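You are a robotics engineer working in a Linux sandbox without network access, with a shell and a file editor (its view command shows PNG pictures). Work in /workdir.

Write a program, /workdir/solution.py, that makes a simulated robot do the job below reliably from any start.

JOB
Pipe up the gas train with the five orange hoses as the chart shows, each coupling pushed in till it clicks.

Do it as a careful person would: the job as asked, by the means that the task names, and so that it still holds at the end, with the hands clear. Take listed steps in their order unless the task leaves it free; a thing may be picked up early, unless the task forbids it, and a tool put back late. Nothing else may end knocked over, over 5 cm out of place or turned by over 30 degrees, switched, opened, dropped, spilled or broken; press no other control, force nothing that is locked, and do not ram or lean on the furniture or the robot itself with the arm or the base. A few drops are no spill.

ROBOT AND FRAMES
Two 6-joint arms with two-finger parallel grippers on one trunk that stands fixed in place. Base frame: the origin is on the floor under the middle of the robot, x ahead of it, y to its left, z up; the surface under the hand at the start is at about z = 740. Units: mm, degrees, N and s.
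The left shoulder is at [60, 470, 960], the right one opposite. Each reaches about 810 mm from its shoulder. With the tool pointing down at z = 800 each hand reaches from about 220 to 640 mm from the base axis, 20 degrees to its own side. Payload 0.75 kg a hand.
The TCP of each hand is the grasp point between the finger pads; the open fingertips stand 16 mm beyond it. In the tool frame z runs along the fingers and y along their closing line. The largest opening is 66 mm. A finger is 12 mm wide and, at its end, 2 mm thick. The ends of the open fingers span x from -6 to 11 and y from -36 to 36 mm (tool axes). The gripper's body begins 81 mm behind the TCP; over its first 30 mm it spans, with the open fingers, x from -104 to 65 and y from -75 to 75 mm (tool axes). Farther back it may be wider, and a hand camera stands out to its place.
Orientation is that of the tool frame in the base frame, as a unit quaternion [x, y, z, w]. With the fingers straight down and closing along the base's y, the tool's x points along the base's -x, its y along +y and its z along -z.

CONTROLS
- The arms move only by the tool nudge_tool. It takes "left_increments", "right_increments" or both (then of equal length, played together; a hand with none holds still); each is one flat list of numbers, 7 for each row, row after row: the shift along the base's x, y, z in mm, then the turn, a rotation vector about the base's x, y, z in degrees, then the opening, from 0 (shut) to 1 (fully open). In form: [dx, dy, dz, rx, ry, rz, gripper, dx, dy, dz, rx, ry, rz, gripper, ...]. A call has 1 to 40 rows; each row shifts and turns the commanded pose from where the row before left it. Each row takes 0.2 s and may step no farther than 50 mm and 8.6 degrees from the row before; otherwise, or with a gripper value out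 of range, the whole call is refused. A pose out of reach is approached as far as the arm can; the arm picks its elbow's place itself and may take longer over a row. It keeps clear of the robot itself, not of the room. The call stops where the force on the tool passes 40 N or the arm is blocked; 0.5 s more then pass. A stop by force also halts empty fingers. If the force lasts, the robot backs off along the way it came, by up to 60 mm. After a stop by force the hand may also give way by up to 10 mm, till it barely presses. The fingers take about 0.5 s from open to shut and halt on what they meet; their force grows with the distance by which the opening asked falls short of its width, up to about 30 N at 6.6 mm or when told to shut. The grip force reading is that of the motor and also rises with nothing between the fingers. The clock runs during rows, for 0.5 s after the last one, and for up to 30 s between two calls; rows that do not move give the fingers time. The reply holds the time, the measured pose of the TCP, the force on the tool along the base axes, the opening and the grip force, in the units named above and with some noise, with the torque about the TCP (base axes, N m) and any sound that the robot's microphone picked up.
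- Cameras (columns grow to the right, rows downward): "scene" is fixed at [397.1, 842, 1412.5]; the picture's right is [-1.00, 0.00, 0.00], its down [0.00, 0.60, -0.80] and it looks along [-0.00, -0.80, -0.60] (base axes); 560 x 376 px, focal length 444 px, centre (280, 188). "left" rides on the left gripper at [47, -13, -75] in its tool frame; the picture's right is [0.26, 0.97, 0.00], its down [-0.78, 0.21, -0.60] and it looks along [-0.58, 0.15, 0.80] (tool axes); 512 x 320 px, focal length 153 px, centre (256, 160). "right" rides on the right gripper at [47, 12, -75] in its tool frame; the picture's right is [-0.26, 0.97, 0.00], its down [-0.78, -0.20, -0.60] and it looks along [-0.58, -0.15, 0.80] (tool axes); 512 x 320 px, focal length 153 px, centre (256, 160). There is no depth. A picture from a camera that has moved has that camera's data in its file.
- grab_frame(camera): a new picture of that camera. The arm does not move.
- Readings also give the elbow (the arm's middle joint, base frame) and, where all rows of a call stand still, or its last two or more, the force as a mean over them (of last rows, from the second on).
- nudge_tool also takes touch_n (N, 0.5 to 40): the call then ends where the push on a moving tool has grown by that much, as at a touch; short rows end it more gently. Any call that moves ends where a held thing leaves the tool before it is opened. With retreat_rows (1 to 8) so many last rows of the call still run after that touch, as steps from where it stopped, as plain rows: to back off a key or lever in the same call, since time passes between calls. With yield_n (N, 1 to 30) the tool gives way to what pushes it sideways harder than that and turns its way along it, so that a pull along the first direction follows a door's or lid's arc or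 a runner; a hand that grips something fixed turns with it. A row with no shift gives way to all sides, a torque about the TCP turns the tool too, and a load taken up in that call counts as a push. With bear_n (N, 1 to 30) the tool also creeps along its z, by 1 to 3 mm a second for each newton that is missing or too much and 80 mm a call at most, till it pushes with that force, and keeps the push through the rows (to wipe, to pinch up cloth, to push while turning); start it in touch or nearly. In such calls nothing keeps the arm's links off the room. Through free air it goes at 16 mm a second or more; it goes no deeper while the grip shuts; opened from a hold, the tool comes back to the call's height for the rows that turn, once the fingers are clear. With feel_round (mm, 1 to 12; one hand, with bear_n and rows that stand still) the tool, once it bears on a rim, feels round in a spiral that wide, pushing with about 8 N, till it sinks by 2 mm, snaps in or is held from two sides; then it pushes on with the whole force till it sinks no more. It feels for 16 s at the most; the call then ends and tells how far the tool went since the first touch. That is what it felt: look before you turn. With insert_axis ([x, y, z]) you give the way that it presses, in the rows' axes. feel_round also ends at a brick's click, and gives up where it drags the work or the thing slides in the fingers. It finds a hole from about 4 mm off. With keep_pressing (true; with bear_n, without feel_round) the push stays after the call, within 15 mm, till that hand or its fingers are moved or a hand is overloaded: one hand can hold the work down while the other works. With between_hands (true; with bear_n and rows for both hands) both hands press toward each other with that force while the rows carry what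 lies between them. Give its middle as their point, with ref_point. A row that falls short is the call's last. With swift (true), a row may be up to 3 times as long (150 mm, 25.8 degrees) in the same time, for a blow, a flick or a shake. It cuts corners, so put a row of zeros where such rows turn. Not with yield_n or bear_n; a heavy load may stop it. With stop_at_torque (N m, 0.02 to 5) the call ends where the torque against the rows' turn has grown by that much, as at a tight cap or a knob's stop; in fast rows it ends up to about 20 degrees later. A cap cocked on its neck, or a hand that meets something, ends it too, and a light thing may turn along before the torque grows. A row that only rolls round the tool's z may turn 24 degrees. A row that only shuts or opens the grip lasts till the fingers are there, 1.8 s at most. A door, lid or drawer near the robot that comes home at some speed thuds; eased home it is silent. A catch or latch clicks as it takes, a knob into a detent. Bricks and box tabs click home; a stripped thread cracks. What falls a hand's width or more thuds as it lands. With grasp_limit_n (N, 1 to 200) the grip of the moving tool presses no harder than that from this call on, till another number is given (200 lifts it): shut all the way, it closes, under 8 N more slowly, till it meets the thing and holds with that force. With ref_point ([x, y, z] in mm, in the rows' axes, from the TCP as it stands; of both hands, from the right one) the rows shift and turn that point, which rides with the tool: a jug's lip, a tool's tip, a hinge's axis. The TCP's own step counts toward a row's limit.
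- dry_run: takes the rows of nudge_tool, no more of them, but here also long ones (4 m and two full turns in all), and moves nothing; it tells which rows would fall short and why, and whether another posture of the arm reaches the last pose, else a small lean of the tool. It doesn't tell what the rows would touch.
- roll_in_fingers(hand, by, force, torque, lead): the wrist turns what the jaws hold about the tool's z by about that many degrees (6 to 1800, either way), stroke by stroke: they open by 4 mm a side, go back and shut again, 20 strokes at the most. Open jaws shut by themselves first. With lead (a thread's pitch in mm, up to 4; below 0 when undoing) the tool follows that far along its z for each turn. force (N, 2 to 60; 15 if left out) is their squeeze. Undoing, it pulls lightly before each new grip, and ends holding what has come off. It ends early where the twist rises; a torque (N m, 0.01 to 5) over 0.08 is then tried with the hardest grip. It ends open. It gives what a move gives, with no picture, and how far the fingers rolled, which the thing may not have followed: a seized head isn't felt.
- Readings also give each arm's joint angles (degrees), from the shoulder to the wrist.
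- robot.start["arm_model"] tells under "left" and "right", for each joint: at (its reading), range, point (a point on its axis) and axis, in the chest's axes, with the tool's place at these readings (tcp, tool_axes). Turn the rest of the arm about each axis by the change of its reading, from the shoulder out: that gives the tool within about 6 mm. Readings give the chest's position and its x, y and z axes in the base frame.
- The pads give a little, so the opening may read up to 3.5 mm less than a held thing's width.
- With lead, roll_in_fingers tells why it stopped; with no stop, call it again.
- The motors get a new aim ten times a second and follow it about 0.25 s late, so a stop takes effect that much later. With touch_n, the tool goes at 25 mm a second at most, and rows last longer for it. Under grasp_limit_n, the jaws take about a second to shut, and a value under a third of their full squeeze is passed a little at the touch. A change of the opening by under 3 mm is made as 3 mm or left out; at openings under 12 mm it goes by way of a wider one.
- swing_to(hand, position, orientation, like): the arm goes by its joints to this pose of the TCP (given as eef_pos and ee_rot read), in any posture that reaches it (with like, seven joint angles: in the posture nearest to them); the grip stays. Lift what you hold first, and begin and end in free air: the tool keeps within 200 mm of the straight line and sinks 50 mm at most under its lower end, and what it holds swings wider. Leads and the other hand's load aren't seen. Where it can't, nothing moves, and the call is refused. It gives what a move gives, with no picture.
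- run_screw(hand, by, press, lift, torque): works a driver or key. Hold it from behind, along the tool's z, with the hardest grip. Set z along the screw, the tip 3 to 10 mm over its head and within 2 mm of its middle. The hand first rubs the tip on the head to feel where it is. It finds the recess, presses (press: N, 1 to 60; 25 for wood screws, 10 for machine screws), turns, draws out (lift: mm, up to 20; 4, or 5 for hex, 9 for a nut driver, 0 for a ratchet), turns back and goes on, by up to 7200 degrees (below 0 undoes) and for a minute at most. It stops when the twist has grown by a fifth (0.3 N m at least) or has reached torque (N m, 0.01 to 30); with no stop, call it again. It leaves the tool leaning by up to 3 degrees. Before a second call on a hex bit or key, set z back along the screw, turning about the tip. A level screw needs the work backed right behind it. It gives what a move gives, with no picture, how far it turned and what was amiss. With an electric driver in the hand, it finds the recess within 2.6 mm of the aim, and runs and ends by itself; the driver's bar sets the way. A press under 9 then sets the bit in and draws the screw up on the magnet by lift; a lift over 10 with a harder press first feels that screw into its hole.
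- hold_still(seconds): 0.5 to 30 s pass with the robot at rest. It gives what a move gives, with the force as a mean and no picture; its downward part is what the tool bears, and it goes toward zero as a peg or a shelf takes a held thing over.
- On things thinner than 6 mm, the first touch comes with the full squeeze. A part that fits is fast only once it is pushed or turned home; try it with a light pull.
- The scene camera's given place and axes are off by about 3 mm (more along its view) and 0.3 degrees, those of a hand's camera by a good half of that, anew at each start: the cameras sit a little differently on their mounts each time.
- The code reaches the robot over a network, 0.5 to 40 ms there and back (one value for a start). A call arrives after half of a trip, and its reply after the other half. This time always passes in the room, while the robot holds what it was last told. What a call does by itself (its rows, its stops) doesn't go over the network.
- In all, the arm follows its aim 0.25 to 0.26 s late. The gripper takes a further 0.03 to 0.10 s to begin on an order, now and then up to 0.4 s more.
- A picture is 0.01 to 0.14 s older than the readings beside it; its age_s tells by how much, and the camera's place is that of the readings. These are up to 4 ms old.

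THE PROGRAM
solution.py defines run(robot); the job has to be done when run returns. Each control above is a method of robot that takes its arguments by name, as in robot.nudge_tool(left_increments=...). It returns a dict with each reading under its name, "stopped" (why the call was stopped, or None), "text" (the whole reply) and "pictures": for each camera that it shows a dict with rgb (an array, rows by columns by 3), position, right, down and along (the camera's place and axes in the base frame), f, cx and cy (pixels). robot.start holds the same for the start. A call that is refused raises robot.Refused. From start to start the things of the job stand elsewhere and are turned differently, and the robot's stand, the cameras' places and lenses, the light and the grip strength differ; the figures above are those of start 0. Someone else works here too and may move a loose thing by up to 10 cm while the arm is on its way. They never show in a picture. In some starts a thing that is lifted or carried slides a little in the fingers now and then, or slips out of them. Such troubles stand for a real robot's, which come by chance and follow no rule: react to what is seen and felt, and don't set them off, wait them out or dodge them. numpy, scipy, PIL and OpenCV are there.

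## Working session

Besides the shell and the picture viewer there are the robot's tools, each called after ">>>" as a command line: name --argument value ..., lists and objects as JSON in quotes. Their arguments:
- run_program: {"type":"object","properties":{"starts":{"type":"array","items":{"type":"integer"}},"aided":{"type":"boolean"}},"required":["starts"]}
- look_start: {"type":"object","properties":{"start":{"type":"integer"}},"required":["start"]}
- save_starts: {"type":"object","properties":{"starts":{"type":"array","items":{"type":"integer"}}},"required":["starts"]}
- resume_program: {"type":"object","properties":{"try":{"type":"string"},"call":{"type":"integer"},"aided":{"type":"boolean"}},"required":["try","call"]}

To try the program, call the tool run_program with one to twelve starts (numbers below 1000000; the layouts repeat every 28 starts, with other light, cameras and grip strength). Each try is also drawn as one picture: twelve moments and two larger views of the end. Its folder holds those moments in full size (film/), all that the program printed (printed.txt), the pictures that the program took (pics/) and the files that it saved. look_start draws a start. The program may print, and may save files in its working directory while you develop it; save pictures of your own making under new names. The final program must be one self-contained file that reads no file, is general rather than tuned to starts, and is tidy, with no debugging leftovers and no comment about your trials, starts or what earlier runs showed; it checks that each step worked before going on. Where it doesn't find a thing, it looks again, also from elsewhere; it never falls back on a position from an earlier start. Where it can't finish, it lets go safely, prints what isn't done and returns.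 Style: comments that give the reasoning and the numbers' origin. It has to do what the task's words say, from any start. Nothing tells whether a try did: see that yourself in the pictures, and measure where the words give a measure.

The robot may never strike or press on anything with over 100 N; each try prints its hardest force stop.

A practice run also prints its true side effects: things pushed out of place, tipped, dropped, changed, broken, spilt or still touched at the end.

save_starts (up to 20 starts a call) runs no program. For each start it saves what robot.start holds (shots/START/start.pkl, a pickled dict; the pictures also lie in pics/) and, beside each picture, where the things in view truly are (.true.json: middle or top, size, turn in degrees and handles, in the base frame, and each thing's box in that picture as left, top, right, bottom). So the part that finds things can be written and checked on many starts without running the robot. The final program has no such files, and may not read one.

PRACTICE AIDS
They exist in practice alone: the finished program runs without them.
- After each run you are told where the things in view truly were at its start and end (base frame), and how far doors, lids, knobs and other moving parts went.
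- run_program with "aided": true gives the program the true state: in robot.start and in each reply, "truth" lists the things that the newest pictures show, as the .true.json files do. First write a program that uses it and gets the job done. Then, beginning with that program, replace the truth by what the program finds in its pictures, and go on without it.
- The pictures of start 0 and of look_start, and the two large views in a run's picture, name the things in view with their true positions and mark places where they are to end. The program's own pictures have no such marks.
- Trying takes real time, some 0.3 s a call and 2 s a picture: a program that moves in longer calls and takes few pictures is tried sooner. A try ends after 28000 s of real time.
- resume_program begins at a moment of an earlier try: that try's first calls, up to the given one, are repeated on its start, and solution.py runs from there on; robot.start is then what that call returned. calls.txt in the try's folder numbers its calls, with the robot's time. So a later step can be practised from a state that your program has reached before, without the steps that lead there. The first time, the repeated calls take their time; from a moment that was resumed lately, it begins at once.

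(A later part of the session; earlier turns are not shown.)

```bash
cd /workdir && cat src/g_plug.py
```

```text
# ---------------------------------------------------------------- one coupling

FLUSH = 1.8  # a nut that is home reads within 1.1 mm of its socket's ring


class Fitter(Body):
    """Takes a coupling, carries it to a socket and pushes it home."""

    def __init__(self, robot):
        super().__init__(robot)
        self.held = None  # the coupling in tool axes, as last seen in free air
        self.rest_at = None  # joint angles at which it can be set down
        self.latched, self.home = set(), set()  # the ports that have clicked, and those also seen to be flush
        self.doubted = None  # a port in which a mishap may have left a coupling
        self.setbacks = 0  # since the last coupling went home

    def pick(self, coupling, grasp):
        """Take the coupling, looking again on the way: it may have been moved."""
        arm, held = self.use(grasp.side), grasp.held
        tcp, tool = forward(arm.side, grasp.q)
        self.travel(line(arm.side, grasp.q, tcp - tool[:, 2] * BACK_OFF)[-1], grip=AJAR, rest=2)
        for back, radius in ((12, 24), (0, 8), (0, 6), (0, 6)):
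            view = self.look()
            self.calibration.place(view)
            seen = refind(coupling, view, radius)
            if seen is None and back:
                raise Trouble("the coupling is not where it was")
            coupling = (seen or coupling).laid()  # close up, the fingers' shadow may hide it
            self.truth("pick", coupling) #D
            tool = holding(held, coupling.centre, coupling.axis, tool[:, 1])[1]
            if norm(arm.at(held.centre) - coupling.centre) < 2:
                break
            if not arm.move(coupling.centre - tool[:, 2] * back, tool, held.centre, None if back else 1.5, pace=20.):
                raise Trouble("the hand was stopped while reaching")
            if not back and norm(arm.force) > 20:  # more than the joints' friction: pushing on would not help
                break
        if coupling.centre[2] < TABLE + NUT_FLAT + .1:  # let the table set the depth: it may be 3 mm lower than thought
            arm.move(arm.pose()[0] - UP * 3, pace=20., learn=0)
        held = coupling.within(*arm.pose())
        arm.fingers(0.)
        self.held, self.rest_at = Coupling(held.centre * [1, 0, 1], unit(held.axis * [1, 0, 1]), held.frame[:, 1]), arm.q
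        print("   closed", arm.width, held.centre, "slant %.1f" % (np.arctan2(held.axis[0], held.axis[2]) / DEG)) #D
        self.check_grip()
        if arm.width < 12 and self.setbacks < 3:  # a full grip reads 12.4 mm at least
            raise Trouble("the fingers have only the nut's edge")
        self.room.hose = self.room.hose[:0]

    def pinch(self, grasp):
        """Take a hanging hose itself, well into the fingers."""
        arm = self.use(grasp.side)
        tcp, tool = forward(arm.side, grasp.q)
        self.travel(line(arm.side, grasp.q, tcp - tool[:, 2] * BACK_OFF)[-1], grip=AJAR)
        if not (arm.move(tcp + tool[:, 2] * 6, tool, within=3, pace=20.) and arm.fingers(0.) and 2 < arm.width < NUT_WIDTHS[0]):
            raise Trouble("the hose is not between the fingers")
        self.held, self.room.hose = grasp.held, self.room.hose[:0]

    def check_grip(self):
        if not NUT_WIDTHS[0] < self.arm.width < NUT_WIDTHS[1]:
            raise Trouble("the nut is not between the fingers")

    def see_held(self, view, free=True):
        """The coupling in tool axes as the view shows it; it may have slid or swung between the pads.
        Near the socket its edges run into the ring's, so there only a plain change is believed."""
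        self.check_grip()
        pose, held = self.calibration.tool_pose(view), self.held
        tries = []
        for slide, swing in ((0, 0), (5, 0), (-5, 0), (0, 14), (0, -14), (10, 0), (-10, 0)):
            guess = Coupling(held.centre + held.axis * slide, about(1, swing * DEG) @ held.axis, held.frame[:, 1])
            tries.append(guess.moved(*pose).fit([view], 2.5, 4, 6))
            tries[-1].score -= .03 * bool(slide or swing)
        seen = surest(tries).fit_any_roll([view], 2, 4, 3)
        sight = about(2, azimuth_of(seen.centre - view.eye))
        unchanged = held.moved(*pose).fit([view], (.2, .6, .5), (1.5, .5, .5), 3, sight)
        if free or seen.score > unchanged.score + .08:
            self.held = seen.within(*pose)
        else:
            seen = unchanged
        self.truth("held", seen) #D
        found = seen.within(*pose); print("   held", seen is unchanged, "%.2f" % seen.score, [round(c.score, 2) for c in tries], found.centre, "slant %.1f side %.1f" % (np.arctan2(found.axis[0], found.axis[2]) / DEG, found.axis[1] / DEG)) #D
        note("held", centre=seen.centre, frame=seen.frame) #D
        if seen.score < .3:
            raise Trouble("the coupling does not show in the hand")
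        return seen.within(*pose)

    def carry(self, port, trail=None, anchor=None):
        """Bring the held coupling upright over the port. trail is the azimuth in which the hose
        should hang, anchor the port that holds its other end."""
        arm, room, tcp = self.arm, self.room, self.arm.pose()[0]
        back = -self.calibration.rack()[1][:, 0]
        if not arm.move(tcp + UP * (40 if anchor else 70) + back * np.clip(room.local(tcp)[0] + 130, 0, 40), pace=25.):
            raise Trouble("the hose is caught")
        held = self.see_held(self.look())
        q = best_seat(seats(room, arm.side, held, port), arm.q, trail)[1]
        if q is None:
            raise Trouble("the port cannot be reached with this grip")
        top, tool = room.port(port), forward(arm.side, q)[1]
        before = line(arm.side, q, top + UP * 32 + back * 65, point=held.tip)[-1]
        print("   seat az %.0f" % (azimuth_of(tool[:, 2]) / DEG), q / DEG, "from", arm.q / DEG) #D

        def strain(paths):
            """A cost for going high, or farther from the anchor than the hose allows with ease."""
            tcp = forward(arm.side, paths)[0]
            tight = np.maximum(norm(tcp - room.port(anchor) - UP * 35, axis=-1) - 270, 0) if anchor else 0
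            return 3 * (tight + np.maximum(tcp[..., 2] - 1000, 0)).sum(-1)

        if trail is not None:
            # Held high and leaning, the coupling lets its hose fall over to that side.
            lean = turn(np.cross(UP, heading(trail)) * 26 * DEG)
            self.travel(line(arm.side, before, top + UP * 70 + back * 100, lean @ tool, held.tip)[-1], held, strain, pace=25., rest=3)
            self.check_grip()
        self.travel(before, held, strain, pace=25., rest=2)
        held = self.see_held(self.look())
        if not arm.move(top + UP * 12, self.upright(held), held.tip, pace=15.):
            raise Trouble("the hand was stopped near the port")

    def upright(self, held):
        """The tool axes, near the present ones, at which the held coupling points straight down."""
        tool = self.arm.pose()[1]
        return turn(np.cross(tool @ held.axis, -UP)) @ tool

    def line_up(self, port):
        """Steer the stem to 3 mm over the socket, seeing both in one picture. Returns the coupling in
        tool axes, and where the arm's readings put its tip when that is in the socket's mouth."""
        arm = self.arm
        for _ in range(6):
            view = self.look()
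            tcp, tool = self.calibration.tool_pose(view)
            held = self.see_held(view, free=(tcp + tool @ self.held.tip)[2] > self.room.port(port)[2] + 7)
            miss = tcp + tool @ held.tip - self.room.port(port)
            mouth, tilt = arm.at(held.tip) - miss, norm((tool @ held.axis)[:2])
            az = azimuth_of(tool[:, 2]); print("   sight", view.pinned, np.round(view.fit, 2), "miss", miss @ about(2, az), "tilt", (tool @ held.axis @ about(2, az))[:2] / DEG, "fk-seen", arm.pose()[0] - tcp) #D
            if view.pinned and norm(miss[:2]) < 2 and 1 < miss[2] < 6 and tilt < 3 * DEG:
                return held, mouth
            if not arm.poise(mouth + UP * 3, self.upright(held), held.tip):
                break
        raise Trouble("the stem could not be lined up")

    def enter(self, port):
        """Set the stem down on the likeliest spots till it sinks in; returns the coupling in tool axes,
        the socket's mouth and the tool's axes. The camera looks nearly level, so its aim is good to
        0.6 mm across the line of sight but only to 1.5 mm along it. That is mostly an unseen tilt,
        which the hand makes up for at each spot."""
        arm, spots = self.arm, np.mgrid[-7:7.1:.25, -3:3.1:.25, 0:1].reshape(3, -1).T
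        chance = np.exp(-.5 * ((spots / [1.7, .7, 1])**2).sum(1))
        catches = np.exp(-(norm(spots[:, None] - spots, axis=2) / 1.3)**4)  # the rounded tip finds its way
        for _ in range(5):
            held, mouth = self.line_up(port)
            frame = about(2, azimuth_of(mouth - arm.at(self.calibration.mount(arm.side)[0])))
            upright, arm.heard = self.upright(held), ""
            for _ in range(4):
                offset = spots[(catches @ chance).argmax()]
                spot, tool = mouth + frame @ offset, turn(-frame[:, 1] * .7 * offset[0] / TIP) @ upright
                if not arm.poise(spot + UP * 2.5, tool, held.tip):
                    break
                poised, goal = (arm.at(held.tip) - mouth) @ frame, spot - UP
                # Only a push straight down will do: with any load from the side, friction locks the stem.
                for force, depth in ((3, 1.2), (5, 1.8), (8, 4.5)):
                    arm.lower(goal, tool, held.tip, force)
                    self.check_grip()
                    goal = arm.at(held.tip)
                    print("   spot", force, offset[:2], "poised", poised, "landed", (goal - mouth) @ frame, arm.force @ frame) #D
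                    if mouth[2] - goal[2] > 4.5:
                        return held, mouth, tool
                    if mouth[2] - goal[2] < depth:
                        break
                chance *= 1 - .8 * catches[norm((spots - (poised + offset) / 2)[:, :2], axis=1).argmin()]
                arm.move(goal * [1, 1, 0] + UP * (mouth[2] + 3), tool, held.tip, pace=6., learn=0)
                if force == 8:  # that may have swung the coupling between the pads
                    break
            arm.move(mouth + UP * 12, upright, held.tip, pace=10.)
        raise Trouble("the socket's bore was not found")

    def push(self, point, tool, forces, lowest, sway=False):
        """Push a point of the tool down, harder step by step, till the latch clicks. A coupling that
        leans by 5 degrees may jam; with sway, the hand then levers it to and fro under the load."""
        arm, start, ahead = self.arm, self.arm.at(point), level(tool[:, 2])

        def gives(force, aside=0):
            arm.lower(np.r_[(start + ahead * aside)[:2], arm.at(point)[2]], tool, point, force)
            frame = about(2, azimuth_of(ahead)); print("   push %.0f %.0f" % (force, aside), (arm.at(point) - start) @ frame, arm.force @ frame, arm.heard) #D
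            return arm.clicked or arm.stopped or arm.at(point)[2] < lowest

        for force in forces:
            if gives(force):
                break
            if sway and (norm(arm.force) > 33 or force == forces[-1]):  # at 40 N a call is stopped
                any(gives(force - 2, way * aside) for way in (1, -1) for aside in range(2, 15, 2)
                    if way * (arm.at(point) - start) @ ahead < 3 and norm(arm.force) < 38)
                break
        arm.lower(arm.at(point), arm.pose()[1], point, pace=15., rest=1)

    def push_from_behind(self, port, gap, view):
        """Shut on the sleeve and push on the nut's rear face, which takes no friction. False if the
        fingers did not get there."""
        arm, tool = self.arm, self.arm.pose()[1]
        rear = self.room.port(port) + UP * 2 * NUT_HALF + arm.pose()[0] - self.calibration.tool_pose(view)[0]
        goal = rear + UP * (gap + 3) + level(tool[:, 2]) * 3.5
        pushed = (arm.move(goal + UP * 2, tool, CORNER, pace=15.) and arm.poise(goal, tool, CORNER)
                  and arm.fingers(0.) and 4 < arm.width < NUT_WIDTHS[0])
        print("   behind", gap, arm.width) #D
        if pushed:
            tip = CORNER + (rear - UP * (NUT_HALF + TIP - gap) - goal) @ tool
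            self.push(tip, tool, np.arange(9, 32, 2.), arm.at(tip)[2] - gap - 7, sway=gap > .7)
        self.let_go()
        return pushed

    def let_go(self):
        """Open and draw back from a socket, level so as to leave the coupling alone."""
        arm = self.arm
        arm.fingers(LOOSE)
        self.held = None
        tcp, tool = arm.pose()
        arm.move(tcp - level(tool[:, 2]) * 35 + UP * 6, pace=15.)

    def step_back(self):
        tcp, tool = self.arm.pose()
        self.arm.move(tcp - level(tool[:, 2]) * 30 - self.calibration.rack()[1][:, 0] * 30 + UP * 15, pace=25.)

    def face(self, port):
        """Bring an empty hand before a port, from a side chosen partly by chance."""
        options = [(cost + self.room.random.uniform(0, 1.5), side, q) for side in self.arms
                   for cost, q, _ in zip(*seats(self.room, side, in_hand(62 * DEG, False), port))]
        if not options:
            raise Trouble("the port cannot be reached")
        _, side, q = min(options, key=lambda option: option[0])
        arm, (tcp, tool) = self.use(side), forward(side, q)
        self.travel(line(side, q, tcp - level(tool[:, 2]) * 65 - self.calibration.rack()[1][:, 0] * 30)[-1], grip=LOOSE)
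        arm.go(line(side, q, tcp - level(tool[:, 2]) * 40 - UP * 10)[-1:], pace=20.)
        arm.heard = ""

    def seat(self, port, facing=False):
        """See to it that the coupling in this port is home: it has clicked and is flush, or it has
        stayed flush under two firm pushes. Short of its latch it stands 1 to 7 mm proud."""
        top, missed, pushes = self.room.port(port), 0, 0
        for _ in range(6):
            if not facing:
                self.face(port)
            view = self.look()
            gap = standing([view], top)
            if gap is not None and (gap > FLUSH or not (self.arm.clicked or port in self.latched)):
                self.arm.heard = ""
                self.latched.discard(port)
                pushes += self.push_from_behind(port, gap, view)
                gap = standing([self.look()], top)
            self.truth("seat", Coupling(top + UP * NUT_HALF, -UP)) #D
            self.step_back()
            if self.arm.clicked:
                self.latched.add(port)
            if self.arm.clicked if gap is None else gap <= FLUSH and (port in self.latched or pushes > 1):
                print("SEATED", port, self.arm.clicked, gap and round(gap, 1), _) #D
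                self.home.add(port)
                self.doubted = None
                return
            facing, missed = False, missed + (gap is None)
            if missed == 2:
                self.room.plugged.discard(port)
                self.latched.discard(port)
                self.doubted = port
                raise Trouble("the coupling does not stand in its socket")
        raise Trouble("the coupling does not latch")

    def plug(self, move, anchor=None):
        self.pick(move.coupling, move.grasp)
        self.carry(move.port, move.trail, anchor)
        self.doubted = move.port
        held, mouth, tool = self.enter(move.port)
        # The pads' friction carries a good half of their squeeze; home is 13 mm in.
        self.push(held.tip, tool, np.linspace(.24, .48, 4) * self.arm.squeeze, mouth[2] - 16)
        self.room.plugged.add(move.port)
        facing = self.arm.width > NUT_WIDTHS[0]  # else the fingers have slid off, and the hand is elsewhere
        self.let_go()
        self.seat(move.port, facing)

    def relay(self, move):
        """Set a coupling down where the other hand, or another grip, can take it on."""
        if move.bare:
            self.pinch(move.grasp)
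        else:
            self.pick(move.coupling, move.grasp)
        if move.height:
            tcp = forward(self.arm.side, move.rest.q)[0]
            self.arm.move(self.arm.pose()[0] + UP * move.height / 2, pace=25.)
            self.travel(line(self.arm.side, move.rest.q, tcp + UP * move.height)[-1], self.held, pace=25.)
        self.rest_at = move.rest.q
        self.put_down()

    def put_down(self):
        """Set down what is still held, open and draw back."""
        arm = self.arm
        if self.held is not None and arm.width > 2 and norm(arm.pose()[0] - forward(arm.side, self.rest_at)[0]) > 15:
            tcp, tool = forward(arm.side, self.rest_at)
            arm.move(arm.pose()[0] + UP * 25, pace=15.)
            try:
                self.travel(line(arm.side, self.rest_at, tcp + UP * 45)[-1], self.held, pace=25.)
                arm.move(tcp + UP * 4, tool, pace=15., touch_n=14)
            except Trouble as trouble:
                print("Letting go here:", trouble)
        self.held = None
        if arm.grip < 1:
            arm.fingers(AJAR)
            tcp, tool = arm.pose()
            arm.move(tcp - tool[:, 2] * BACK_OFF + UP * 10, pace=20.)
```

```bash
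cd /workdir && cat src/f_job.py
```

```text
# ---------------------------------------------------------------- moving and looking

class Trouble(Exception):
    """A step did not work; the job looks again and goes on from what it sees."""


class Body:
    """Both arms and the cameras. One arm works at a time, while the other waits at its side."""

    def __init__(self, robot):
        self.robot, self.calibration = robot, Calibration(robot.start)
        self.room = Room(self.calibration)
        self.arms = {side: Arm(robot, side, self.calibration) for side in SHOULDER}
        self.arm = self.arms["right"]

    def picture(self, arm):
        view = View(self.robot.grab_frame(camera=arm.side)["pictures"][arm.side])
        self.calibration.adopt(view, arm.side, arm.read, arm.width)
        return view

    def look(self):
        """The working hand's view, lined up with the rack where that shows."""
        view = self.picture(self.arm)
        view.pinned = self.calibration.update(view, self.room.plugged)
        note("view", eye=view.eye, axes=view.axes, pinned=view.pinned, clear=view.clear > .5, rack=self.calibration.rack(), q=self.arm.q) #D
        return view

    def scene(self):
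        """The fixed camera's view, lined up with the rack."""
        view = View(self.robot.grab_frame(camera="scene")["pictures"]["scene"])
        origin, axes = self.calibration.rack()
        x = fit_edges([view], RackModel(self.room.plugged), origin, axes, view.eye, np.diag([6] * 3 + [.3 * DEG] * 3)**2,
                      [(9, 4), (6, 2.5), (4, 1.5), (3, .8)])[0]
        view.eye, view.axes = view.eye - x[:3], turn(-x[3:]) @ view.axes
        note("view", eye=view.eye, axes=view.axes, pinned=True, clear=view.clear > .5, rack=self.calibration.rack()) #D
        return view

    def travel(self, goal, held=None, extra=None, **options):
        """Take the working arm to these joint angles, round what is in the way."""
        arm = self.arm
        width = max(arm.width, options.get("grip", 0) * OPENING)
        for _ in range(3):
            routes = (self.room.route(arm.side, arm.q, goal, width, held, extra, mind_hose)
                      for mind_hose in (True, True, False))  # at worst a hanging hose may be brushed aside
            path = next((path for path in routes if path is not None), None)
            if path is None:
                raise Trouble("there is no clear way")
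            if arm.go(path, **options):
                return
            if arm.stopped:  # else the arm has only fallen behind its rows, and may go on from there
                break
        raise Trouble("the arm was stopped on its way")

    def posture(self, side, tcp, azimuth, pitch):
        """Joint angles that put the empty hand there (angles in degrees), or None."""
        options = [q for q in inverse(side, np.array(tcp, float), pointing(azimuth * DEG, pitch * DEG))
                   if self.room.clearance(side, q, OPENING, travelling=True) > 8]
        return min(options, key=lambda q: abs(q - self.arms[side].q).sum() + abs(q[3]), default=None)

    def park(self):
        s = OUTWARD[self.arm.side]
        for place in ([310, s * 400, 1070], [260, s * 430, 1130]):
            q = self.posture(self.arm.side, place, -s * 30, 20)
            if q is not None:
                return self.travel(q, grip=1., pace=45.)

    def use(self, side):
        if side != self.arm.side:
            self.park()
            self.arm = self.arms[side]
        return self.arm

    def looks_from(self, stations, sides=None):
        """A view from each station (place, azimuth, pitch) that an arm can get to."""
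        views = []
        for station in stations:
            for side in sides or sorted(self.arms, key=lambda side: side != self.arm.side):
                q = self.posture(side, *station)
                if q is not None:
                    self.use(side)
                    self.travel(q, grip=1., pace=45.)
                    views.append(self.look())
                    break
        return views

    def close_up(self, point):
        """Up to two near views of a point, from sides at least 50 degrees apart."""
        views, taken = [], []
        for azimuth in sorted(range(-90, 91, 15), key=lambda azimuth: abs(abs(azimuth) - 30) + self.room.random.uniform(0, 10)):
            if len(views) < 2 and all(abs(azimuth - other) >= 50 for other in taken):
                for distance, pitch in ((90, 50), (110, 35), (130, 15)):
                    new = self.looks_from([(point - pointing(azimuth * DEG, pitch * DEG)[:, 2] * distance, azimuth, pitch)])
                    if new:
                        views, taken = views + new, taken + [azimuth]
                        break
        return views

    def calibrate(self):
        """Find the rack, then look at it from varied postures till both arms know where they are."""
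        for height, pitch in ((1080, 22), (1130, 10), (1040, 35)):
            views = []
            for side in sorted(self.arms, key=lambda side: -OUTWARD[side] * self.arms[side].pose()[0][1]):
                arm, s = self.arms[side], OUTWARD[side]
                options = inverse(side, np.array([320, s * 230, height]), pointing(-s * 15 * DEG, pitch * DEG))
                arm.swing(min(options, key=lambda q: abs(q - arm.read).sum()))
                views.append(self.picture(arm))
            scene = View(self.robot.grab_frame(camera="scene")["pictures"]["scene"])
            self.calibration.begin(*find_rack(views + [scene]))
            if all([self.calibration.update(view) for view in views]):
                break
            print("rack not found", self.calibration.rack(), [v.fit for v in views]) #D
        else:
            raise Trouble("the rack was not found")
        for side, s in OUTWARD.items():
            x, y = self.calibration.rack()[0][:2]
            views = self.looks_from([([x - 150, y + s * 290, 980], -s * 40, 30), ([x - 90, s * 170, 935], s * 10, 55),
                                     ([x - 170, s * 110, 1010], s * 15, 22)], [side])
            print("rack", self.calibration.rack()[0], [np.round(v.fit, 2).tolist() for v in views]) #D
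            if sum(view.pinned for view in views) < 2:
                raise Trouble("the rack does not show as expected")
```

```bash
cd /workdir && cat src/e_plan.py
```

```text
# ---------------------------------------------------------------- keeping clear

# The hand as spheres in tool axes (x, y, z, radius): one finger with y counted from its pad, and
# the body: rail, the blocks on either side of it, the wrist, and the rail's two front edges.
FINGER_SPHERES = np.array([[-3, 2.5, 13, 3], [6.5, 2.5, 13, 3], [-1, 4, 1, 5], [7, 4, 1, 5], [3, 8, -18, 11],
                           [2, 18, -50, 20]])
BODY_SPHERES = np.array([[0, 58, -96, 19], [0, -58, -96, 19], [0, 25, -96, 25], [0, -25, -96, 25], [48, 0, -92, 21],
                         [-82, 0, -102, 28], [-48, 0, -112, 22], [0, 0, -135, 36], [0, 0, -170, 34], [0, 0, -200, 34]]
                        + [[x, s * y, -87, 10] for x in (-18, 18) for s in (1, -1) for y in (33, 51, 69)])
PLATFORM_EDGE, PLATFORM_TOP = 185., 835.  # the stand that carries the arms
VESSEL_RADIUS, PLATE_HALF, PLATE_TOP = 35., np.array([44., 350.]), 747.
ARCH_FOOT, ARCH_TOP = 936., 1030.  # a finished hose rises straight, then arches over the ports between its own
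CHART_GAP = 90.  # nothing goes farther behind the rack than this: the chart stands there


def arm_spheres(side, q, width, held=None):
    """Centres (..., n, 3) and radii of spheres that cover forearm and hand, and a held coupling."""
    elbow, wrist, tcp, tool, _ = chain(side, q)
    finger = FINGER_SPHERES + [0, width / 2, 0, 0]
    hand = [finger, finger * [1, -1, 1, 1], BODY_SPHERES]
    if held is not None:
        hand.append(np.array([[*held.centre, 9], [*held.centre + held.axis * (TIP - 4), 4]]))
    hand = np.vstack(hand)
    centres = tcp[..., None, :] + hand[:, :3] @ np.swapaxes(tool, -1, -2)
    forearm = wrist[..., None, :] + np.array([[.2], [.4], [.6]]) * (elbow - wrist)[..., None, :]
    return np.concatenate([centres, forearm], -2), np.r_[hand[:, 3], [30] * 3]


def beyond(*excess):
    """The distance from a box or cylinder, given how far a point is past each of its faces."""
    excess = np.array(np.broadcast_arrays(*excess))
    return norm(np.maximum(excess, 0), axis=0) + np.minimum(excess.max(0), 0)


class Room:
    """What the arms have to keep clear of."""

    def __init__(self, calibration):
        self.calibration, self.plugged = calibration, set()
        self.hose = np.zeros((0, 3))  # points along a hose that hangs from the rack
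        self.random = np.random.default_rng(0)

    def local(self, points):
        origin, axes = self.calibration.rack()
        return (points - origin) @ axes

    def port(self, name):
        origin, axes = self.calibration.rack()
        return origin + axes @ PORTS[name]

    def distance(self, points):
        """From the stand, the rack and the finished hoses."""
        x, y, z = np.moveaxis(self.local(points), -1, 0)
        across = y - (2.5 - np.clip(np.round(2.5 - y / PITCH), 0, 5)) * PITCH
        gaps = [beyond(points[..., 0] - PLATFORM_EDGE, z - PLATFORM_TOP), CHART_GAP - x,
                beyond(np.hypot(points[..., 0] - 60, abs(points[..., 1]) - 470) - 75, z - 1000),
                beyond(abs(x) - PLATE_HALF[0], abs(y) - PLATE_HALF[1], z - PLATE_TOP),
                beyond(np.hypot(x, across) - VESSEL_RADIUS, z - 825),
                beyond(abs(x) - HEAD_HALF[0], abs(across) - HEAD_HALF[1], z - SOCKET_TOP + RING_HEIGHT)]
        for name in self.plugged:
            gaps.append(beyond(np.hypot(x, y - PORTS[name][1]) - NUT_CORNER, z - ARCH_FOOT))
        for pair in PAIRS:
            if self.plugged >= set(pair):  # an arch counts as a wall, since a hand that gets into one is hooked
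                low, high = sorted(PORTS[name][1] for name in pair)
                gaps.append(beyond(abs(x) - HOSE_RADIUS, low - y, y - high, ARCH_FOOT - z, z - ARCH_TOP))
        return np.min(gaps, 0)

    def clearance(self, side, q, width, held=None, travelling=False, mind_hose=True):
        """The least gap for joint angles (..., 6). The fingertips may touch the table, and a held
        coupling's own hose is no obstacle, except when travelling, which also shuns the space of
        the finished hoses above the rack and the other arm's side."""
        centres, radii = arm_spheres(side, q, width, held)
        floor = TABLE + np.select([radii > 12, radii < 6], [10, 0 if travelling else -14], 0)
        gaps = np.minimum(self.distance(centres), centres[..., 2] - floor)
        if mind_hose and len(self.hose):
            hose = norm(centres[..., None, :] - self.hose, axis=-1).min(-1) - HOSE_RADIUS
            gaps = np.minimum(gaps, hose + np.where(radii < 12, 0 if travelling else 100, 0))
        if travelling:
            x, y, z = np.moveaxis(self.local(centres), -1, 0)
            gaps = np.min([gaps, beyond(-x - 22, abs(y) - 340, z - ARCH_TOP), beyond(520 - abs(y), z - 830),
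                           centres[..., 1] * OUTWARD[side] + 290], 0)
            # Stretched out, or with its wrist over the shoulder, the arm cannot follow rows.
            reach = norm((chain(side, q)[1] - SHOULDER[side])[..., :2], axis=-1)
            return np.min([(gaps - radii).min(-1), (q[..., 2] - 22 * DEG) * 60, reach - 90], 0)
        return (gaps - radii).min(-1)

    def route(self, side, start, goal, width, held=None, extra=None, mind_hose=True):
        """The shortest clear joint path, straight or bent through one or two places; None if none.
        Near its ends it need be no clearer than they are. extra(paths) may add to their cost."""
        share = np.linspace(0, 1, 24)[:, None]
        bends = np.array([4 * share * (1 - share), np.sin(2 * np.pi * share) / 2, np.sin(np.pi * share)**.5])
        ends = self.clearance(side, np.array([start, goal]), width, held, True, mind_hose) - 1
        need = np.minimum(14, np.minimum(ends[0] + 70 * share, ends[1] + 70 * (1 - share))[:, 0])
        best, best_cost = np.zeros((3, 6)), np.inf
        for spread in (0, 10, 20, 20, 10, 5, 30, 15, 8, 4):
            count = 60 if spread else 1
            shapes = best + self.random.normal(0, spread * DEG, (count, 3, 6)) * [.7, .7, .7, 1, 1, .5] * .6
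            paths = np.clip(start + share * (goal - start) + np.einsum("kso,nkj->nsj", bends, shapes), JOINT_LOW, JOINT_HIGH)
            paths[:, [0, -1]] = start, goal
            short = np.maximum(need - self.clearance(side, paths, width, held, True, mind_hose), 0).sum(1)
            penalty = 30 * short + (extra(paths) if extra else 0)
            cost = path_length(side, paths) + penalty
            k = cost.argmin()
            if cost[k] < best_cost:
                best, best_cost, path, clear, flawless = shapes[k], cost[k], paths[k], short[k] < 8, penalty[k] < 1
            if flawless and spread in (0, 5):
                break
        return path[1:] if clear else None


def path_length(side, paths):
    """The TCP's way in mm, with 100 mm added for each radian that the tool turns."""
    tcp, tool = forward(side, paths)
    turned = norm(np.diff(tool, axis=-3), axis=(-1, -2)) / np.sqrt(2)
    return (norm(np.diff(tcp, axis=-2), axis=-1) + 100 * turned).sum(-1)


# ---------------------------------------------------------------- choosing grasps

# Openings at which the fingers hold a nut (14 mm over flats, 16 over corners); the pads give 3.5 mm at most.
NUT_WIDTHS = 10., 17.5
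AJAR, LOOSE = .44, .36  # openings to take a coupling and to let it go beside its neighbour
CORNER = np.array([9.5, 0, 16])  # the fingertip's corner on the camera's side
BACK_OFF = 45.  # how far the hand stops short of a grasp, to look


def in_hand(slant, lying=True):
    """A held coupling in tool axes. It slants from the fingers toward the camera, which so sees it
    side-on and the socket past it. The fingertip's corner stays 5 mm short of the nut's face, or it
    would land on the socket's ring. A lying nut can be taken only as deep as the table allows."""
    axis, normal = np.array([np.sin(slant), 0, np.cos(slant)]), np.array([-np.cos(slant), 0, np.sin(slant)])
    depth = NUT_FLAT - 1.5 if lying else NUT_FLAT
    centre = CORNER - 5.5 * axis - (depth - 15.5 * np.cos(slant) * lying) * normal
    return Coupling(centre, axis, np.array([0, 1., 0]))


def holding(held, centre, axis, closing):
    """The TCP and tool axes that put a held coupling at centre along axis, the fingers closing
    as nearly as can be along closing."""
    closing = unit(closing - axis * (closing @ axis))
    pads = unit(np.array([0, 1., 0]) - held.axis * held.axis[1])
    tool = np.c_[np.cross(closing, axis), closing, axis] @ np.array([np.cross(pads, held.axis), pads, held.axis])
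    return centre - tool @ held.centre, tool


def posture_cost(side, q):
    """Small for a posture with room to correct in: off the joint limits, elbow and wrist bent."""
    margin = np.minimum(q - JOINT_LOW, JOINT_HIGH - q).min()
    return 2 * sum(max(1 - room / (enough * DEG), 0) for room, enough in ((margin, 15), (q[2] - CRANK, 45), (abs(q[4]), 30)))


def stays_bent(q, other):
    """Whether the wrist keeps well off straight between two near postures."""
    return abs(other - q).max() < 45 * DEG and min(abs(q[4]), abs(other[4])) > STRAIGHT + 4 * DEG and q[4] * other[4] > 0


class Grasp(NamedTuple):
    cost: float
    side: str
    q: np.ndarray
    held: Coupling  # in tool axes


def grasps(room, side, coupling):
    """Each way that this arm can take the coupling, best first."""
    if coupling.lying:
        across = unit(np.cross(coupling.axis, UP))
        ways = [(turn(coupling.axis * roll * DEG) @ across, abs(roll) / 8) for roll in (0, 10, -10, 20, -20, 30, -30)]
    else:
        ways = [(turn(coupling.axis * roll * DEG) @ coupling.frame[:, 0], 0) for roll in range(0, 360, 15)]
    options, backs = [], []
    for slant in (60, 72, 48, 82):
        held = in_hand(slant * DEG, coupling.lying)
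        for closing, cost in ways:
            tcp, tool = holding(held, coupling.centre, coupling.axis, closing)
            for q in inverse(side, tcp, tool):
                back = [b for b in inverse(side, tcp - tool[:, 2] * BACK_OFF, tool) if stays_bent(q, b)]
                if back:
                    options.append(Grasp(cost + abs(slant - 62) / 15 + posture_cost(side, q), side, q, held))
                    backs.append([q, back[0]])
    gaps = room.clearance(side, np.array(backs), AJAR * OPENING).min(1) if options else []
    return sorted([option._replace(cost=option.cost + max(7 - gap, 0) / 3) for option, gap in zip(options, gaps) if gap > 1],
                  key=lambda option: option.cost)


def seats(room, side, held, port):
    """Costs, joint angles and azimuths of the ways that this arm can hold the coupling over the port."""
    rows, top = [], room.port(port)
    for azimuth in np.arange(-70, 71, 10) * DEG:
        tcp, tool = holding(held, top + UP * NUT_HALF, -UP, heading(azimuth + 90 * DEG))
        for q in inverse(side, tcp, tool):
            for above in inverse(side, tcp + UP * 20, tool):
                if stays_bent(q, above):
                    rows.append([posture_cost(side, q) + (azimuth / (70 * DEG))**2, azimuth, *q, *above])
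    rows = np.array(rows).reshape(-1, 14)
    gaps = room.clearance(side, rows[:, 2:8], LOOSE * OPENING)
    rows, gaps = rows[gaps > 1.5], gaps[gaps > 1.5]
    return rows[:, 0] + np.maximum(7 - gaps, 0) / 3, rows[:, 8:], rows[:, 1]


def best_seat(options, q, trail=None):
    """The cost and joint angles of the seat that is best reached from q. If the hose is to hang
    toward the azimuth trail, the hand has to come from another side."""
    costs, joints, azimuths = options
    if not len(costs):
        return np.inf, None
    costs = costs + abs(joints - q) @ [.2, .2, .2, .45, .45, .45]
    if trail is not None:
        costs = costs + np.maximum(abs(wrapped(trail - azimuths)) - 95 * DEG, 0) / (20 * DEG)
    return costs.min(), joints[costs.argmin()]


class Move(NamedTuple):
    """One coupling's way into a port, or to a place of rest."""
    cost: float = np.inf
    coupling: Coupling = None
    grasp: Grasp = None
    port: str = None
    trail: float = None
    rest: Grasp = None
    bare: bool = False  # the "coupling" is a stretch of bare hose
    height: float = 0.  # how far over the place of rest it has to be carried


class Planner:
    """Weighs the moves that are open with the room as it is now."""
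    TRAIL = 138 * DEG  # a first end's hose should hang in front of the rack, beside the hand

    def __init__(self, room, whim=0.):
        self.room, self.known, self.whim = room, {}, whim  # whim: chance costs, so as not to repeat what failed

    def once(self, key, compute):
            self.known[key] = compute()

    def grasps(self, coupling):
        return self.once(coupling, lambda: [grasp for side in SHOULDER for grasp in grasps(self.room, side, coupling)[:40]])

    def move(self, coupling, port, trail=None):
        best = Move()
        for grasp in self.grasps(coupling):
            options = self.once((grasp.side, port, *grasp.held.centre), lambda: seats(self.room, grasp.side, grasp.held, port))
            cost = grasp.cost + best_seat(options, grasp.q, trail)[0] + self.whim * self.room.random.random()
            if cost < best.cost:
                best = Move(cost, coupling, grasp, port, trail)
        return best

    def relay(self, coupling, places):
        """The best way to set the coupling down at one of the places, which are given as couplings,
        each with the cost of going on from there."""
        moves = [Move(grasp.cost + rest.cost + onward + .5 * abs(grasp.q - rest.q).sum(), coupling, grasp, rest=rest)
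                 for place, onward in places for rest in self.grasps(place) for grasp in self.grasps(coupling)
                 if rest.side == grasp.side and rest.held.axis @ grasp.held.axis > .999]
        return min(moves + [Move()], key=lambda move: move.cost)

    def last_move(self, end, anchor, port):
        """The best way on with a hose's loose end: into its port, or else round to the rack's front."""
        move = self.move(end, port)
        if move.cost > 8:
            places = [hanging(self.room.port(anchor), azimuth * DEG)[1] for azimuth in range(125, 240, 10)]
            detour = self.relay(end, [(place, 2 * self.move(place, port).cost + 4) for place in places])
            move = min(move, detour, key=lambda move: move.cost)
        return move

    def draw_out(self, anchor, port):
        """The best way to take the hanging hose by its middle and hang it out to the rack's front."""
        hangs = [hanging(self.room.port(anchor), azimuth * DEG) for azimuth in range(135, 230, 15)]
        moves = [self.relay(Coupling(*stretch(self.room.hose, length)),
                            [(Coupling(*stretch(curve, length)), self.move(end, port).cost + self.whim * self.room.random.random())
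                             for curve, end in hangs])
                 for length in (180., 210., 240.)]
        return min(moves, key=lambda move: move.cost)._replace(bare=True)

    def first_move(self, coupling, pair):
        """The best way to begin a pair with this coupling, with an eye on the hose's other end. The hose
        has to hang to the side to which it lies: it cannot swing past the hand, nor past the rack."""
        moves, lie = [], azimuth_of(-coupling.axis)
        trail = np.copysign(self.TRAIL, lie)
        for port, other in (pair, pair[::-1]):
            later = self.once((port, trail), lambda: self.move(hanging(self.room.port(port), trail)[1], other).cost)
            move = self.move(coupling, port, trail)
            moves.append(move._replace(cost=move.cost + later + 4 * np.cos(lie)**2))
        return min(moves, key=lambda move: move.cost)

    def pull_off(self, coupling, crossing):
        """The best way to draw a hose off the rack, which it crosses at that point, and lay it on the table."""
        ways = [heading(azimuth * DEG) for azimuth in (115, 122, 129, -115, -122, -129)]
        places = [Coupling(crossing * [1, 1, 0] + way * (SPAN + 70) + UP * (TABLE + NUT_FLAT), way) for way in ways]
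        return self.relay(coupling, [(place, 3 * norm(place.axis - coupling.axis)) for place in places])._replace(height=200.)

    def begin(self, hoses, pairs):
        """Share out the hoses among the pairs so that all first moves are easy; returns the easiest."""
        table = [[min((move._replace(cost=move.cost + c.trouble) for c in hose.ends for move in [self.first_move(c, pair)]),
                      key=lambda move: move.cost) for hose in hoses] + [Move()] * len(pairs) for pair in pairs]
        rows, columns = linear_sum_assignment([[min(move.cost, 40) for move in row] for row in table])
        move = min((table[i][j] for i, j in zip(rows, columns)), key=lambda move: move.cost)
        if move.grasp is None:  # what is left lies out of reach of the hand that would have to plug it
            places = [Coupling(np.array([x, y, TABLE + NUT_FLAT]), np.array([0, way, 0.]))
                      for x in (300., 370.) for way in (1, -1) for y in (0, way * 70)]
            places = [(place, min(self.first_move(place, pair).cost for pair in pairs)) for place in places]
            move = min([self.relay(c, [(place, onward + c.trouble + 3 * norm(place.axis - c.axis)) for place, onward in places])
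                        for hose in hoses for c in hose.ends] + [move], key=lambda move: move.cost)
        return move


def hanging(top, azimuth):
    """The curve and free coupling of a hose that is plugged in at top only. As seen in the
    pictures, it arches 100 mm over the socket and stands on its tip some 205 mm away."""
    end = Coupling(top * [1, 1, 0] + heading(azimuth) * 205 + UP * (TABLE + 23), heading(azimuth) * .35 - UP * .937)
    u = np.linspace(0, 1, 30)[:, None]
    knots = [top + UP * 30, top + UP * 170, end.centre - end.axis * 200, end.centre - end.axis * 20]
    return sum(k * w * u**n * (1 - u)**(3 - n) for n, (k, w) in enumerate(zip(knots, (1, 3, 3, 1)))), end
```

```bash
cd /workdir && cat src/a_kin.py src/d_arm.py
```

```text
"""Pipe up the gas train: five hoses, ten push-in couplings.

Units are mm, N and radians (degrees where a name or a call says so). "World" is the base frame
as pinned to the rack by the hand cameras; "read" poses are those that the motors report.
"""
from itertools import combinations
from typing import NamedTuple

import cv2
import numpy as np
from scipy.optimize import linear_sum_assignment
from scipy.spatial.transform import Rotation

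UP = np.array([0., 0., 1.])
DEG = np.pi / 180
norm = np.linalg.norm


def unit(v):
    return v / np.maximum(norm(v, axis=-1, keepdims=True), 1e-9)


def turn(rotvec):
    return Rotation.from_rotvec(rotvec).as_matrix()


def turn_of(matrix):
    return Rotation.from_matrix(matrix).as_rotvec()


def heading(azimuth):
    return np.array([np.cos(azimuth), np.sin(azimuth), 0.])


def azimuth_of(v):
    return np.arctan2(v[1], v[0])


def wrapped(angle):
    return (angle + np.pi) % (2 * np.pi) - np.pi


def level(v):
    return unit(v * [1, 1, 0])


def about(axis, angle):
    """Rotation matrices about the y (1) or z (2) axis, for any array of angles."""
    i, j = (axis + 1) % 3, (axis + 2) % 3
    m = np.zeros(np.shape(angle) + (3, 3))
    m[..., axis, axis] = 1
    m[..., i, i] = m[..., j, j] = np.cos(angle)
    m[..., j, i] = np.sin(angle)
    m[..., i, j] = -m[..., j, i]
    return m


def pointing(azimuth, pitch):
    """Tool axes with the fingers raised by pitch from straight down, toward the azimuth."""
    return about(2, azimuth) @ about(1, np.pi - pitch)


# ---------------------------------------------------------------- kinematics

# Link lengths and joint ranges (less a margin) as robot.start["arm_model"] gives them.
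SHOULDER = {"left": np.array([60., 470., 960.]), "right": np.array([60., -470., 960.])}
OUTWARD = {"left": 1, "right": -1}
UPPER_ARM, CRANK, FOREARM, HAND = np.hypot(60, 300), np.arctan2(60, 300), 300., 199.8
JOINT_LOW = np.array([-170, -100, 6, -170, -100, -170]) * DEG
JOINT_HIGH = np.array([170, 66, 172, 170, 120, 170]) * DEG
JOINT_SIGN = {"left": np.array([-1, 1, 1, -1, 1, -1]), "right": np.ones(6)}
LEVER = np.array([500., 500., 400., 130., 200., 40.])  # mm at the TCP for a radian of each joint


def chain(side, q):
    """Elbow, wrist, TCP, tool axes and the six joint axes, for joint angles of shape (..., 6)."""
    q = np.moveaxis(np.asarray(q), -1, 0)
    waist = about(2, q[0])
    elbow = SHOULDER[side] + (waist @ about(1, q[1] + CRANK))[..., 2] * UPPER_ARM
    fore = waist @ about(1, q[1] + q[2])
    wrist = elbow + fore[..., 2] * FOREARM
    rolled = fore @ about(2, q[3])
    tool = rolled @ about(1, q[4]) @ about(2, q[5])
    axes = [waist[..., 2], waist[..., 1], waist[..., 1], fore[..., 2], rolled[..., 1], tool[..., 2]]
    return elbow, wrist, wrist + tool[..., 2] * HAND, tool, axes


def forward(side, q):
    return chain(side, q)[2:4]


def jacobian(side, q, point=None):
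    """Shift of a point on the tool (the TCP if none) and the tool's turn, for each joint."""
    elbow, wrist, tcp, _, axes = chain(side, q)
    pivots = np.array([SHOULDER[side], SHOULDER[side], elbow, wrist, wrist, wrist])
    axes = np.array(axes)
    return np.c_[np.cross(axes, (tcp if point is None else point) - pivots), axes].T


def inverse(side, tcp, tool):
    """All joint solutions within range, elbow up: the wrist may be flipped either way."""
    reach = tcp - tool[:, 2] * HAND - SHOULDER[side]
    span = norm(reach)
    if not 120 < span < UPPER_ARM + FOREARM - 6:
        return []
    waist, lean = np.arctan2(reach[1], reach[0]), np.arctan2(np.hypot(*reach[:2]), reach[2])
    upper = lean - np.arccos((UPPER_ARM**2 + span**2 - FOREARM**2) / (2 * UPPER_ARM * span))
    fore = lean + np.arccos((FOREARM**2 + span**2 - UPPER_ARM**2) / (2 * FOREARM * span))
    m = (about(2, waist) @ about(1, fore)).T @ tool
    found = [np.array([waist, upper - CRANK, fore - upper + CRANK, np.arctan2(s * m[1, 2], s * m[0, 2]),
                       s * np.arccos(np.clip(m[2, 2], -1, 1)), np.arctan2(s * m[2, 1], -s * m[2, 0])])
             for s in (1, -1)]
    return [q for q in found if (q > JOINT_LOW).all() and (q < JOINT_HIGH).all()]


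def follow(side, q, goal, tool, stiffness=8., point=np.zeros(3)):
    """Joint angles near q that bring a point of the tool to the goal, with these tool axes.
    Damped, so that a straight wrist does not spin for a small turn. The position counts most, and
    the other joints make up for one that is at the end of its range."""
    start, weight, free = q, np.array([1, 1, 1, 60, 60, 60.]), np.ones(6)
    for _ in range(4):
        tcp, axes = forward(side, q)
        miss = np.r_[goal - tcp - axes @ point, turn_of(tool @ axes.T)] * weight
        jac = jacobian(side, q, tcp + axes @ point) * weight[:, None] * free
        q = q + np.linalg.solve(jac.T @ jac + stiffness**2 * np.eye(6), jac.T @ miss + stiffness**2 * (start - q) * free)
        free, q = (JOINT_LOW < q) & (q < JOINT_HIGH), np.clip(q, JOINT_LOW, JOINT_HIGH)
    return q


def line(side, q, goal, tool=None, point=np.zeros(3)):
    """A joint path from q on which a point of the tool goes straight to the goal."""
    tcp, axes = forward(side, q)
    start, spin = tcp + axes @ point, np.zeros(3) if tool is None else turn_of(tool @ axes.T)
    count, path = int(max(norm(goal - start) / 15, norm(spin) / (5 * DEG))) + 1, [q]
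    for share in np.arange(1, count + 1) / count:
        path.append(follow(side, path[-1], start + share * (goal - start), turn(share * spin) @ axes, point=point))
    return np.array(path[1:])


# ---------------------------------------------------------------- arm control

# The joints' servo stiffness in N m per radian, from pressing on a fixed thing.
STIFFNESS = np.array([100., 150., 160., 25., 60., 10.])
# How far an aim has to lead a joint: against the load (per N m), and against friction, which
# has a fixed part and one that grows with the load. Fitted to the readings of free moves.
SAG = np.array([0, .145, .15, 1., .5, 0]) * DEG
FRICTION = np.array([.2, .05, 0, .17, .15, .25]) * DEG
LOAD_FRICTION = np.array([0, .09, .11, 0, 0, 0]) * DEG
OPENING = 66.
STRAIGHT = 8 * DEG  # with the wrist straighter than this, the robot may lose track of rows


def loads(side, q):
    """The torque of the arm's weight on each joint in N m, taking the links as four point masses."""
    elbow, wrist, _, tool, axes = chain(side, q)
    pivots = np.array([SHOULDER[side], SHOULDER[side], elbow, wrist, wrist, wrist])
    masses = [(.8, (SHOULDER[side] + elbow) / 2, 2), (.7, (elbow + wrist) / 2, 3), (.3, wrist, 4),
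              (.75, wrist + tool[:, 2] * 80, 6)]
    return sum(9.8e-3 * kg * (np.cross(UP, at - pivots) * axes).sum(1) * (np.arange(6) < joints)
               for kg, at, joints in masses)


class Arm:
    """One arm, steered in joint space. q is in true angles; read and aim are in the motors' angles."""

    def __init__(self, robot, side, calibration):
        self.robot, self.side, self.calibration, self.grip = robot, side, calibration, 1.
        self.learnt = {1: np.zeros(6), -1: np.zeros(6)}  # further lead needed, by the way a joint moves
        self.heard, self.descending = "", np.zeros(6)
        self.take(robot.start)
        self.aim = self.read.copy()

    @property
    def q(self):
        return self.read + self.calibration.offsets(self.side)

    @property
    def clicked(self):
        return "snap" in self.heard or "click" in self.heard

    def pose(self):
        return forward(self.side, self.q)

    def at(self, point):
        """Where a point given in tool axes is."""
        tcp, tool = self.pose()
        return tcp + tool @ point

    def take(self, reply):
        """Keep a reply's readings. The pose is read more finely than the joint angles."""
        side, self.stopped = self.side, reply.get("stopped")
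        q = np.array(reply[side + "_joint angles"])[[0, 1, 3, 4, 5, 6]] * DEG * JOINT_SIGN[side]
        tool = Rotation.from_quat(reply[side + "_ee_rot"]).as_matrix()
        self.read = follow(side, q, np.array(reply[side + "_eef_pos"]), tool, 30.)
        self.width, self.squeeze = reply[side + "_grip_width"], reply[side + "_finger_force"]
        self.force = np.array(reply.get(side + "_mean force", reply[side + "_ft_force"]))
        self.heard += " ".join(row for row in reply.get("text", "").splitlines() if row.startswith("heard"))

    def swing(self, aim):
        """Go to an aim by the robot's own joint move. This also makes the commanded pose known exactly."""
        tcp, tool = forward(self.side, aim)
        like = np.insert(aim * JOINT_SIGN[self.side] / DEG, 2, 0)
        self.take(self.robot.swing_to(hand=self.side, position=tcp.tolist(), like=like.tolist(),
                                      orientation=Rotation.from_matrix(tool).as_quat().tolist()))
        self.aim = self.read.copy() if self.stopped else aim
        return not self.stopped

    def send(self, aims, grip=None, rest=1, pace=35., lag=30., **options):
        """Play joint aims as rows of at most pace mm, then rest. False if the call was stopped, or
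        if the hand ends more than lag mm off: rows that the arm cannot follow end a call silently."""
        self.grip = self.grip if grip is None else grip
        corners = np.array([self.aim, *aims])
        dense = np.vstack([corners[:1]] + [np.linspace(a, b, 3 + int(abs(b - a).max() / DEG))[1:]
                                           for a, b in zip(corners, corners[1:])])
        tcp, tool = forward(self.side, dense)
        effort = np.max([norm(np.diff(tcp, axis=0), axis=1) / pace, abs(np.diff(dense, axis=0)).max(1) / (9 * DEG),
                         norm(turn_of(tool[1:] @ tool[:-1].transpose(0, 2, 1)), axis=1) / (7 * DEG)], 0)
        effort = np.r_[0, np.cumsum(effort + 1e-6)]
        marks = np.r_[np.linspace(0, effort[-1], int(effort[-1]) + 2), [effort[-1]] * rest]
        steps = np.stack([np.interp(marks, effort, joint) for joint in dense.T], 1)
        tcp, tool = forward(self.side, steps)
        rows = np.c_[np.diff(tcp, axis=0), turn_of(tool[1:] @ tool[:-1].transpose(0, 2, 1)) / DEG,
                     np.full(len(steps) - 1, self.grip)]
        for first in range(0, len(rows), 40):
            part = rows[first:first + 40]
            reply = self.robot.nudge_tool(**{self.side + "_increments": part.ravel().tolist()}, **options)
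            self.take(reply)
            self.aim = steps[first + len(part)]
            (due, due_tool), (at, at_tool) = forward(self.side, self.aim - self.lead(self.read, 0)), forward(self.side, self.read)
            if self.stopped or "now the measured" in reply["text"] or norm(due - at) + 100 * norm(turn_of(due_tool @ at_tool.T)) > lag:
                print("STOP", self.side, self.stopped, [r for r in reply["text"].splitlines() if "stop" in r], due - at) #D
                stopped, self.aim = self.stopped, self.read.copy()
                self.swing(self.read + self.lead(self.read, 0))  # the commanded pose is no longer known
                self.stopped = stopped
                return False
        return True

    def fingers(self, grip):
        """Open or shut, and give the fingers time."""
        return self.send([self.aim], grip, rest=3)

    def lead(self, read, way):
        """How far the aims must be ahead for joints that move in these ways (1, -1, or 0 at rest)."""
        torque = loads(self.side, read)
        return (-SAG * torque + way * (FRICTION + LOAD_FRICTION * abs(torque))
                + (1 + way) / 2 * self.learnt[1] + (1 - way) / 2 * self.learnt[-1])

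    def go(self, path, learn=.6, **options):
        """Follow a joint path, leading each joint by its lag, and learn the lags from the result."""
        kept, way, last, turned = self.aim - self.read, np.zeros(6), self.read, self.read
        aims = []
        for q in path - self.calibration.offsets(self.side):
            now = np.where(abs(q - last) * LEVER > .15, np.sign(q - last), 0)
            turned = np.where((now != 0) & (now != way), last, turned)
            way, last = np.where(now != 0, now, way), np.where(now != 0, q, last)
            aims.append(last + np.where(way != 0, self.lead(last, way), kept))
        while aims:
            bend = np.array([self.aim, *aims])[:, 4]
            straight = (np.minimum(bend[1:], bend[:-1]) < STRAIGHT) & (np.maximum(bend[1:], bend[:-1]) > -STRAIGHT)
            count = min(np.argmax(np.r_[straight != straight[0], True]), 5 if straight[0] else len(aims))
            if not (self.swing(aims[count - 1]) if straight[0] else self.send(aims[:count], **options)):
                return False
            aims = aims[count:]
        if straight[0] and not self.send([self.aim], **options):
            return False
        moved = (self.read - turned) * way * LEVER > .25
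        for s, learnt in self.learnt.items():
            learnt += learn * (way == s) * np.where(moved, last - self.read, s * .15 * DEG)
            np.clip(learnt, -.8 * DEG, .8 * DEG, out=learnt)
        return True

    def move(self, goal, tool=None, point=np.zeros(3), within=None, **options):
        """Take a point of the tool straight to the goal; with within, correct till it is that near."""
        tool, miss = self.pose()[1] if tool is None else tool, np.inf
        for _ in range(4 if within else 1):
            learnt = {way: lead.copy() for way, lead in self.learnt.items()}
            if not self.go(line(self.side, self.q, goal, tool, point), **options):
                return False
            miss, before = norm(self.at(point) - goal), miss
            if miss > max(before - .3, 3):  # something is in the way, which teaches nothing about the joints
                self.learnt = learnt
                break
            if within and miss < within:
                break
        return True

    def poise(self, goal, tool, point):
        """Bring a point to the goal from above, each joint arriving the way it turns in a descent.
        Friction then holds them all back alike, so that this repeats well and lower() goes straight."""
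        for _ in range(3):
            q, above = [follow(self.side, self.q, goal + UP * rise, tool, 3., point) for rise in (0, 4)]
            back = np.sign(above - q + .02 * DEG) * .25 * DEG  # the waist stands still, so it may go either way
            if not self.go(np.array([above + back, q]), learn=.9, pace=8.):
                return False
            if norm((self.at(point) - goal)[:2]) < .5:
                break
        self.descending = self.aim - self.read
        return True

    def lower(self, goal, tool, point, push=0., **options):
        """After poise(): aim a point at the goal, and so far past it that the soft joints push down."""
        q = follow(self.side, self.q, goal, tool, 3., point)
        torque = jacobian(self.side, q, goal)[2] * -push / 1000
        aim = q - self.calibration.offsets(self.side) + self.descending + torque / STIFFNESS
        return self.send([aim], **{"pace": 4., "rest": 2, "lag": np.inf, **options})
```

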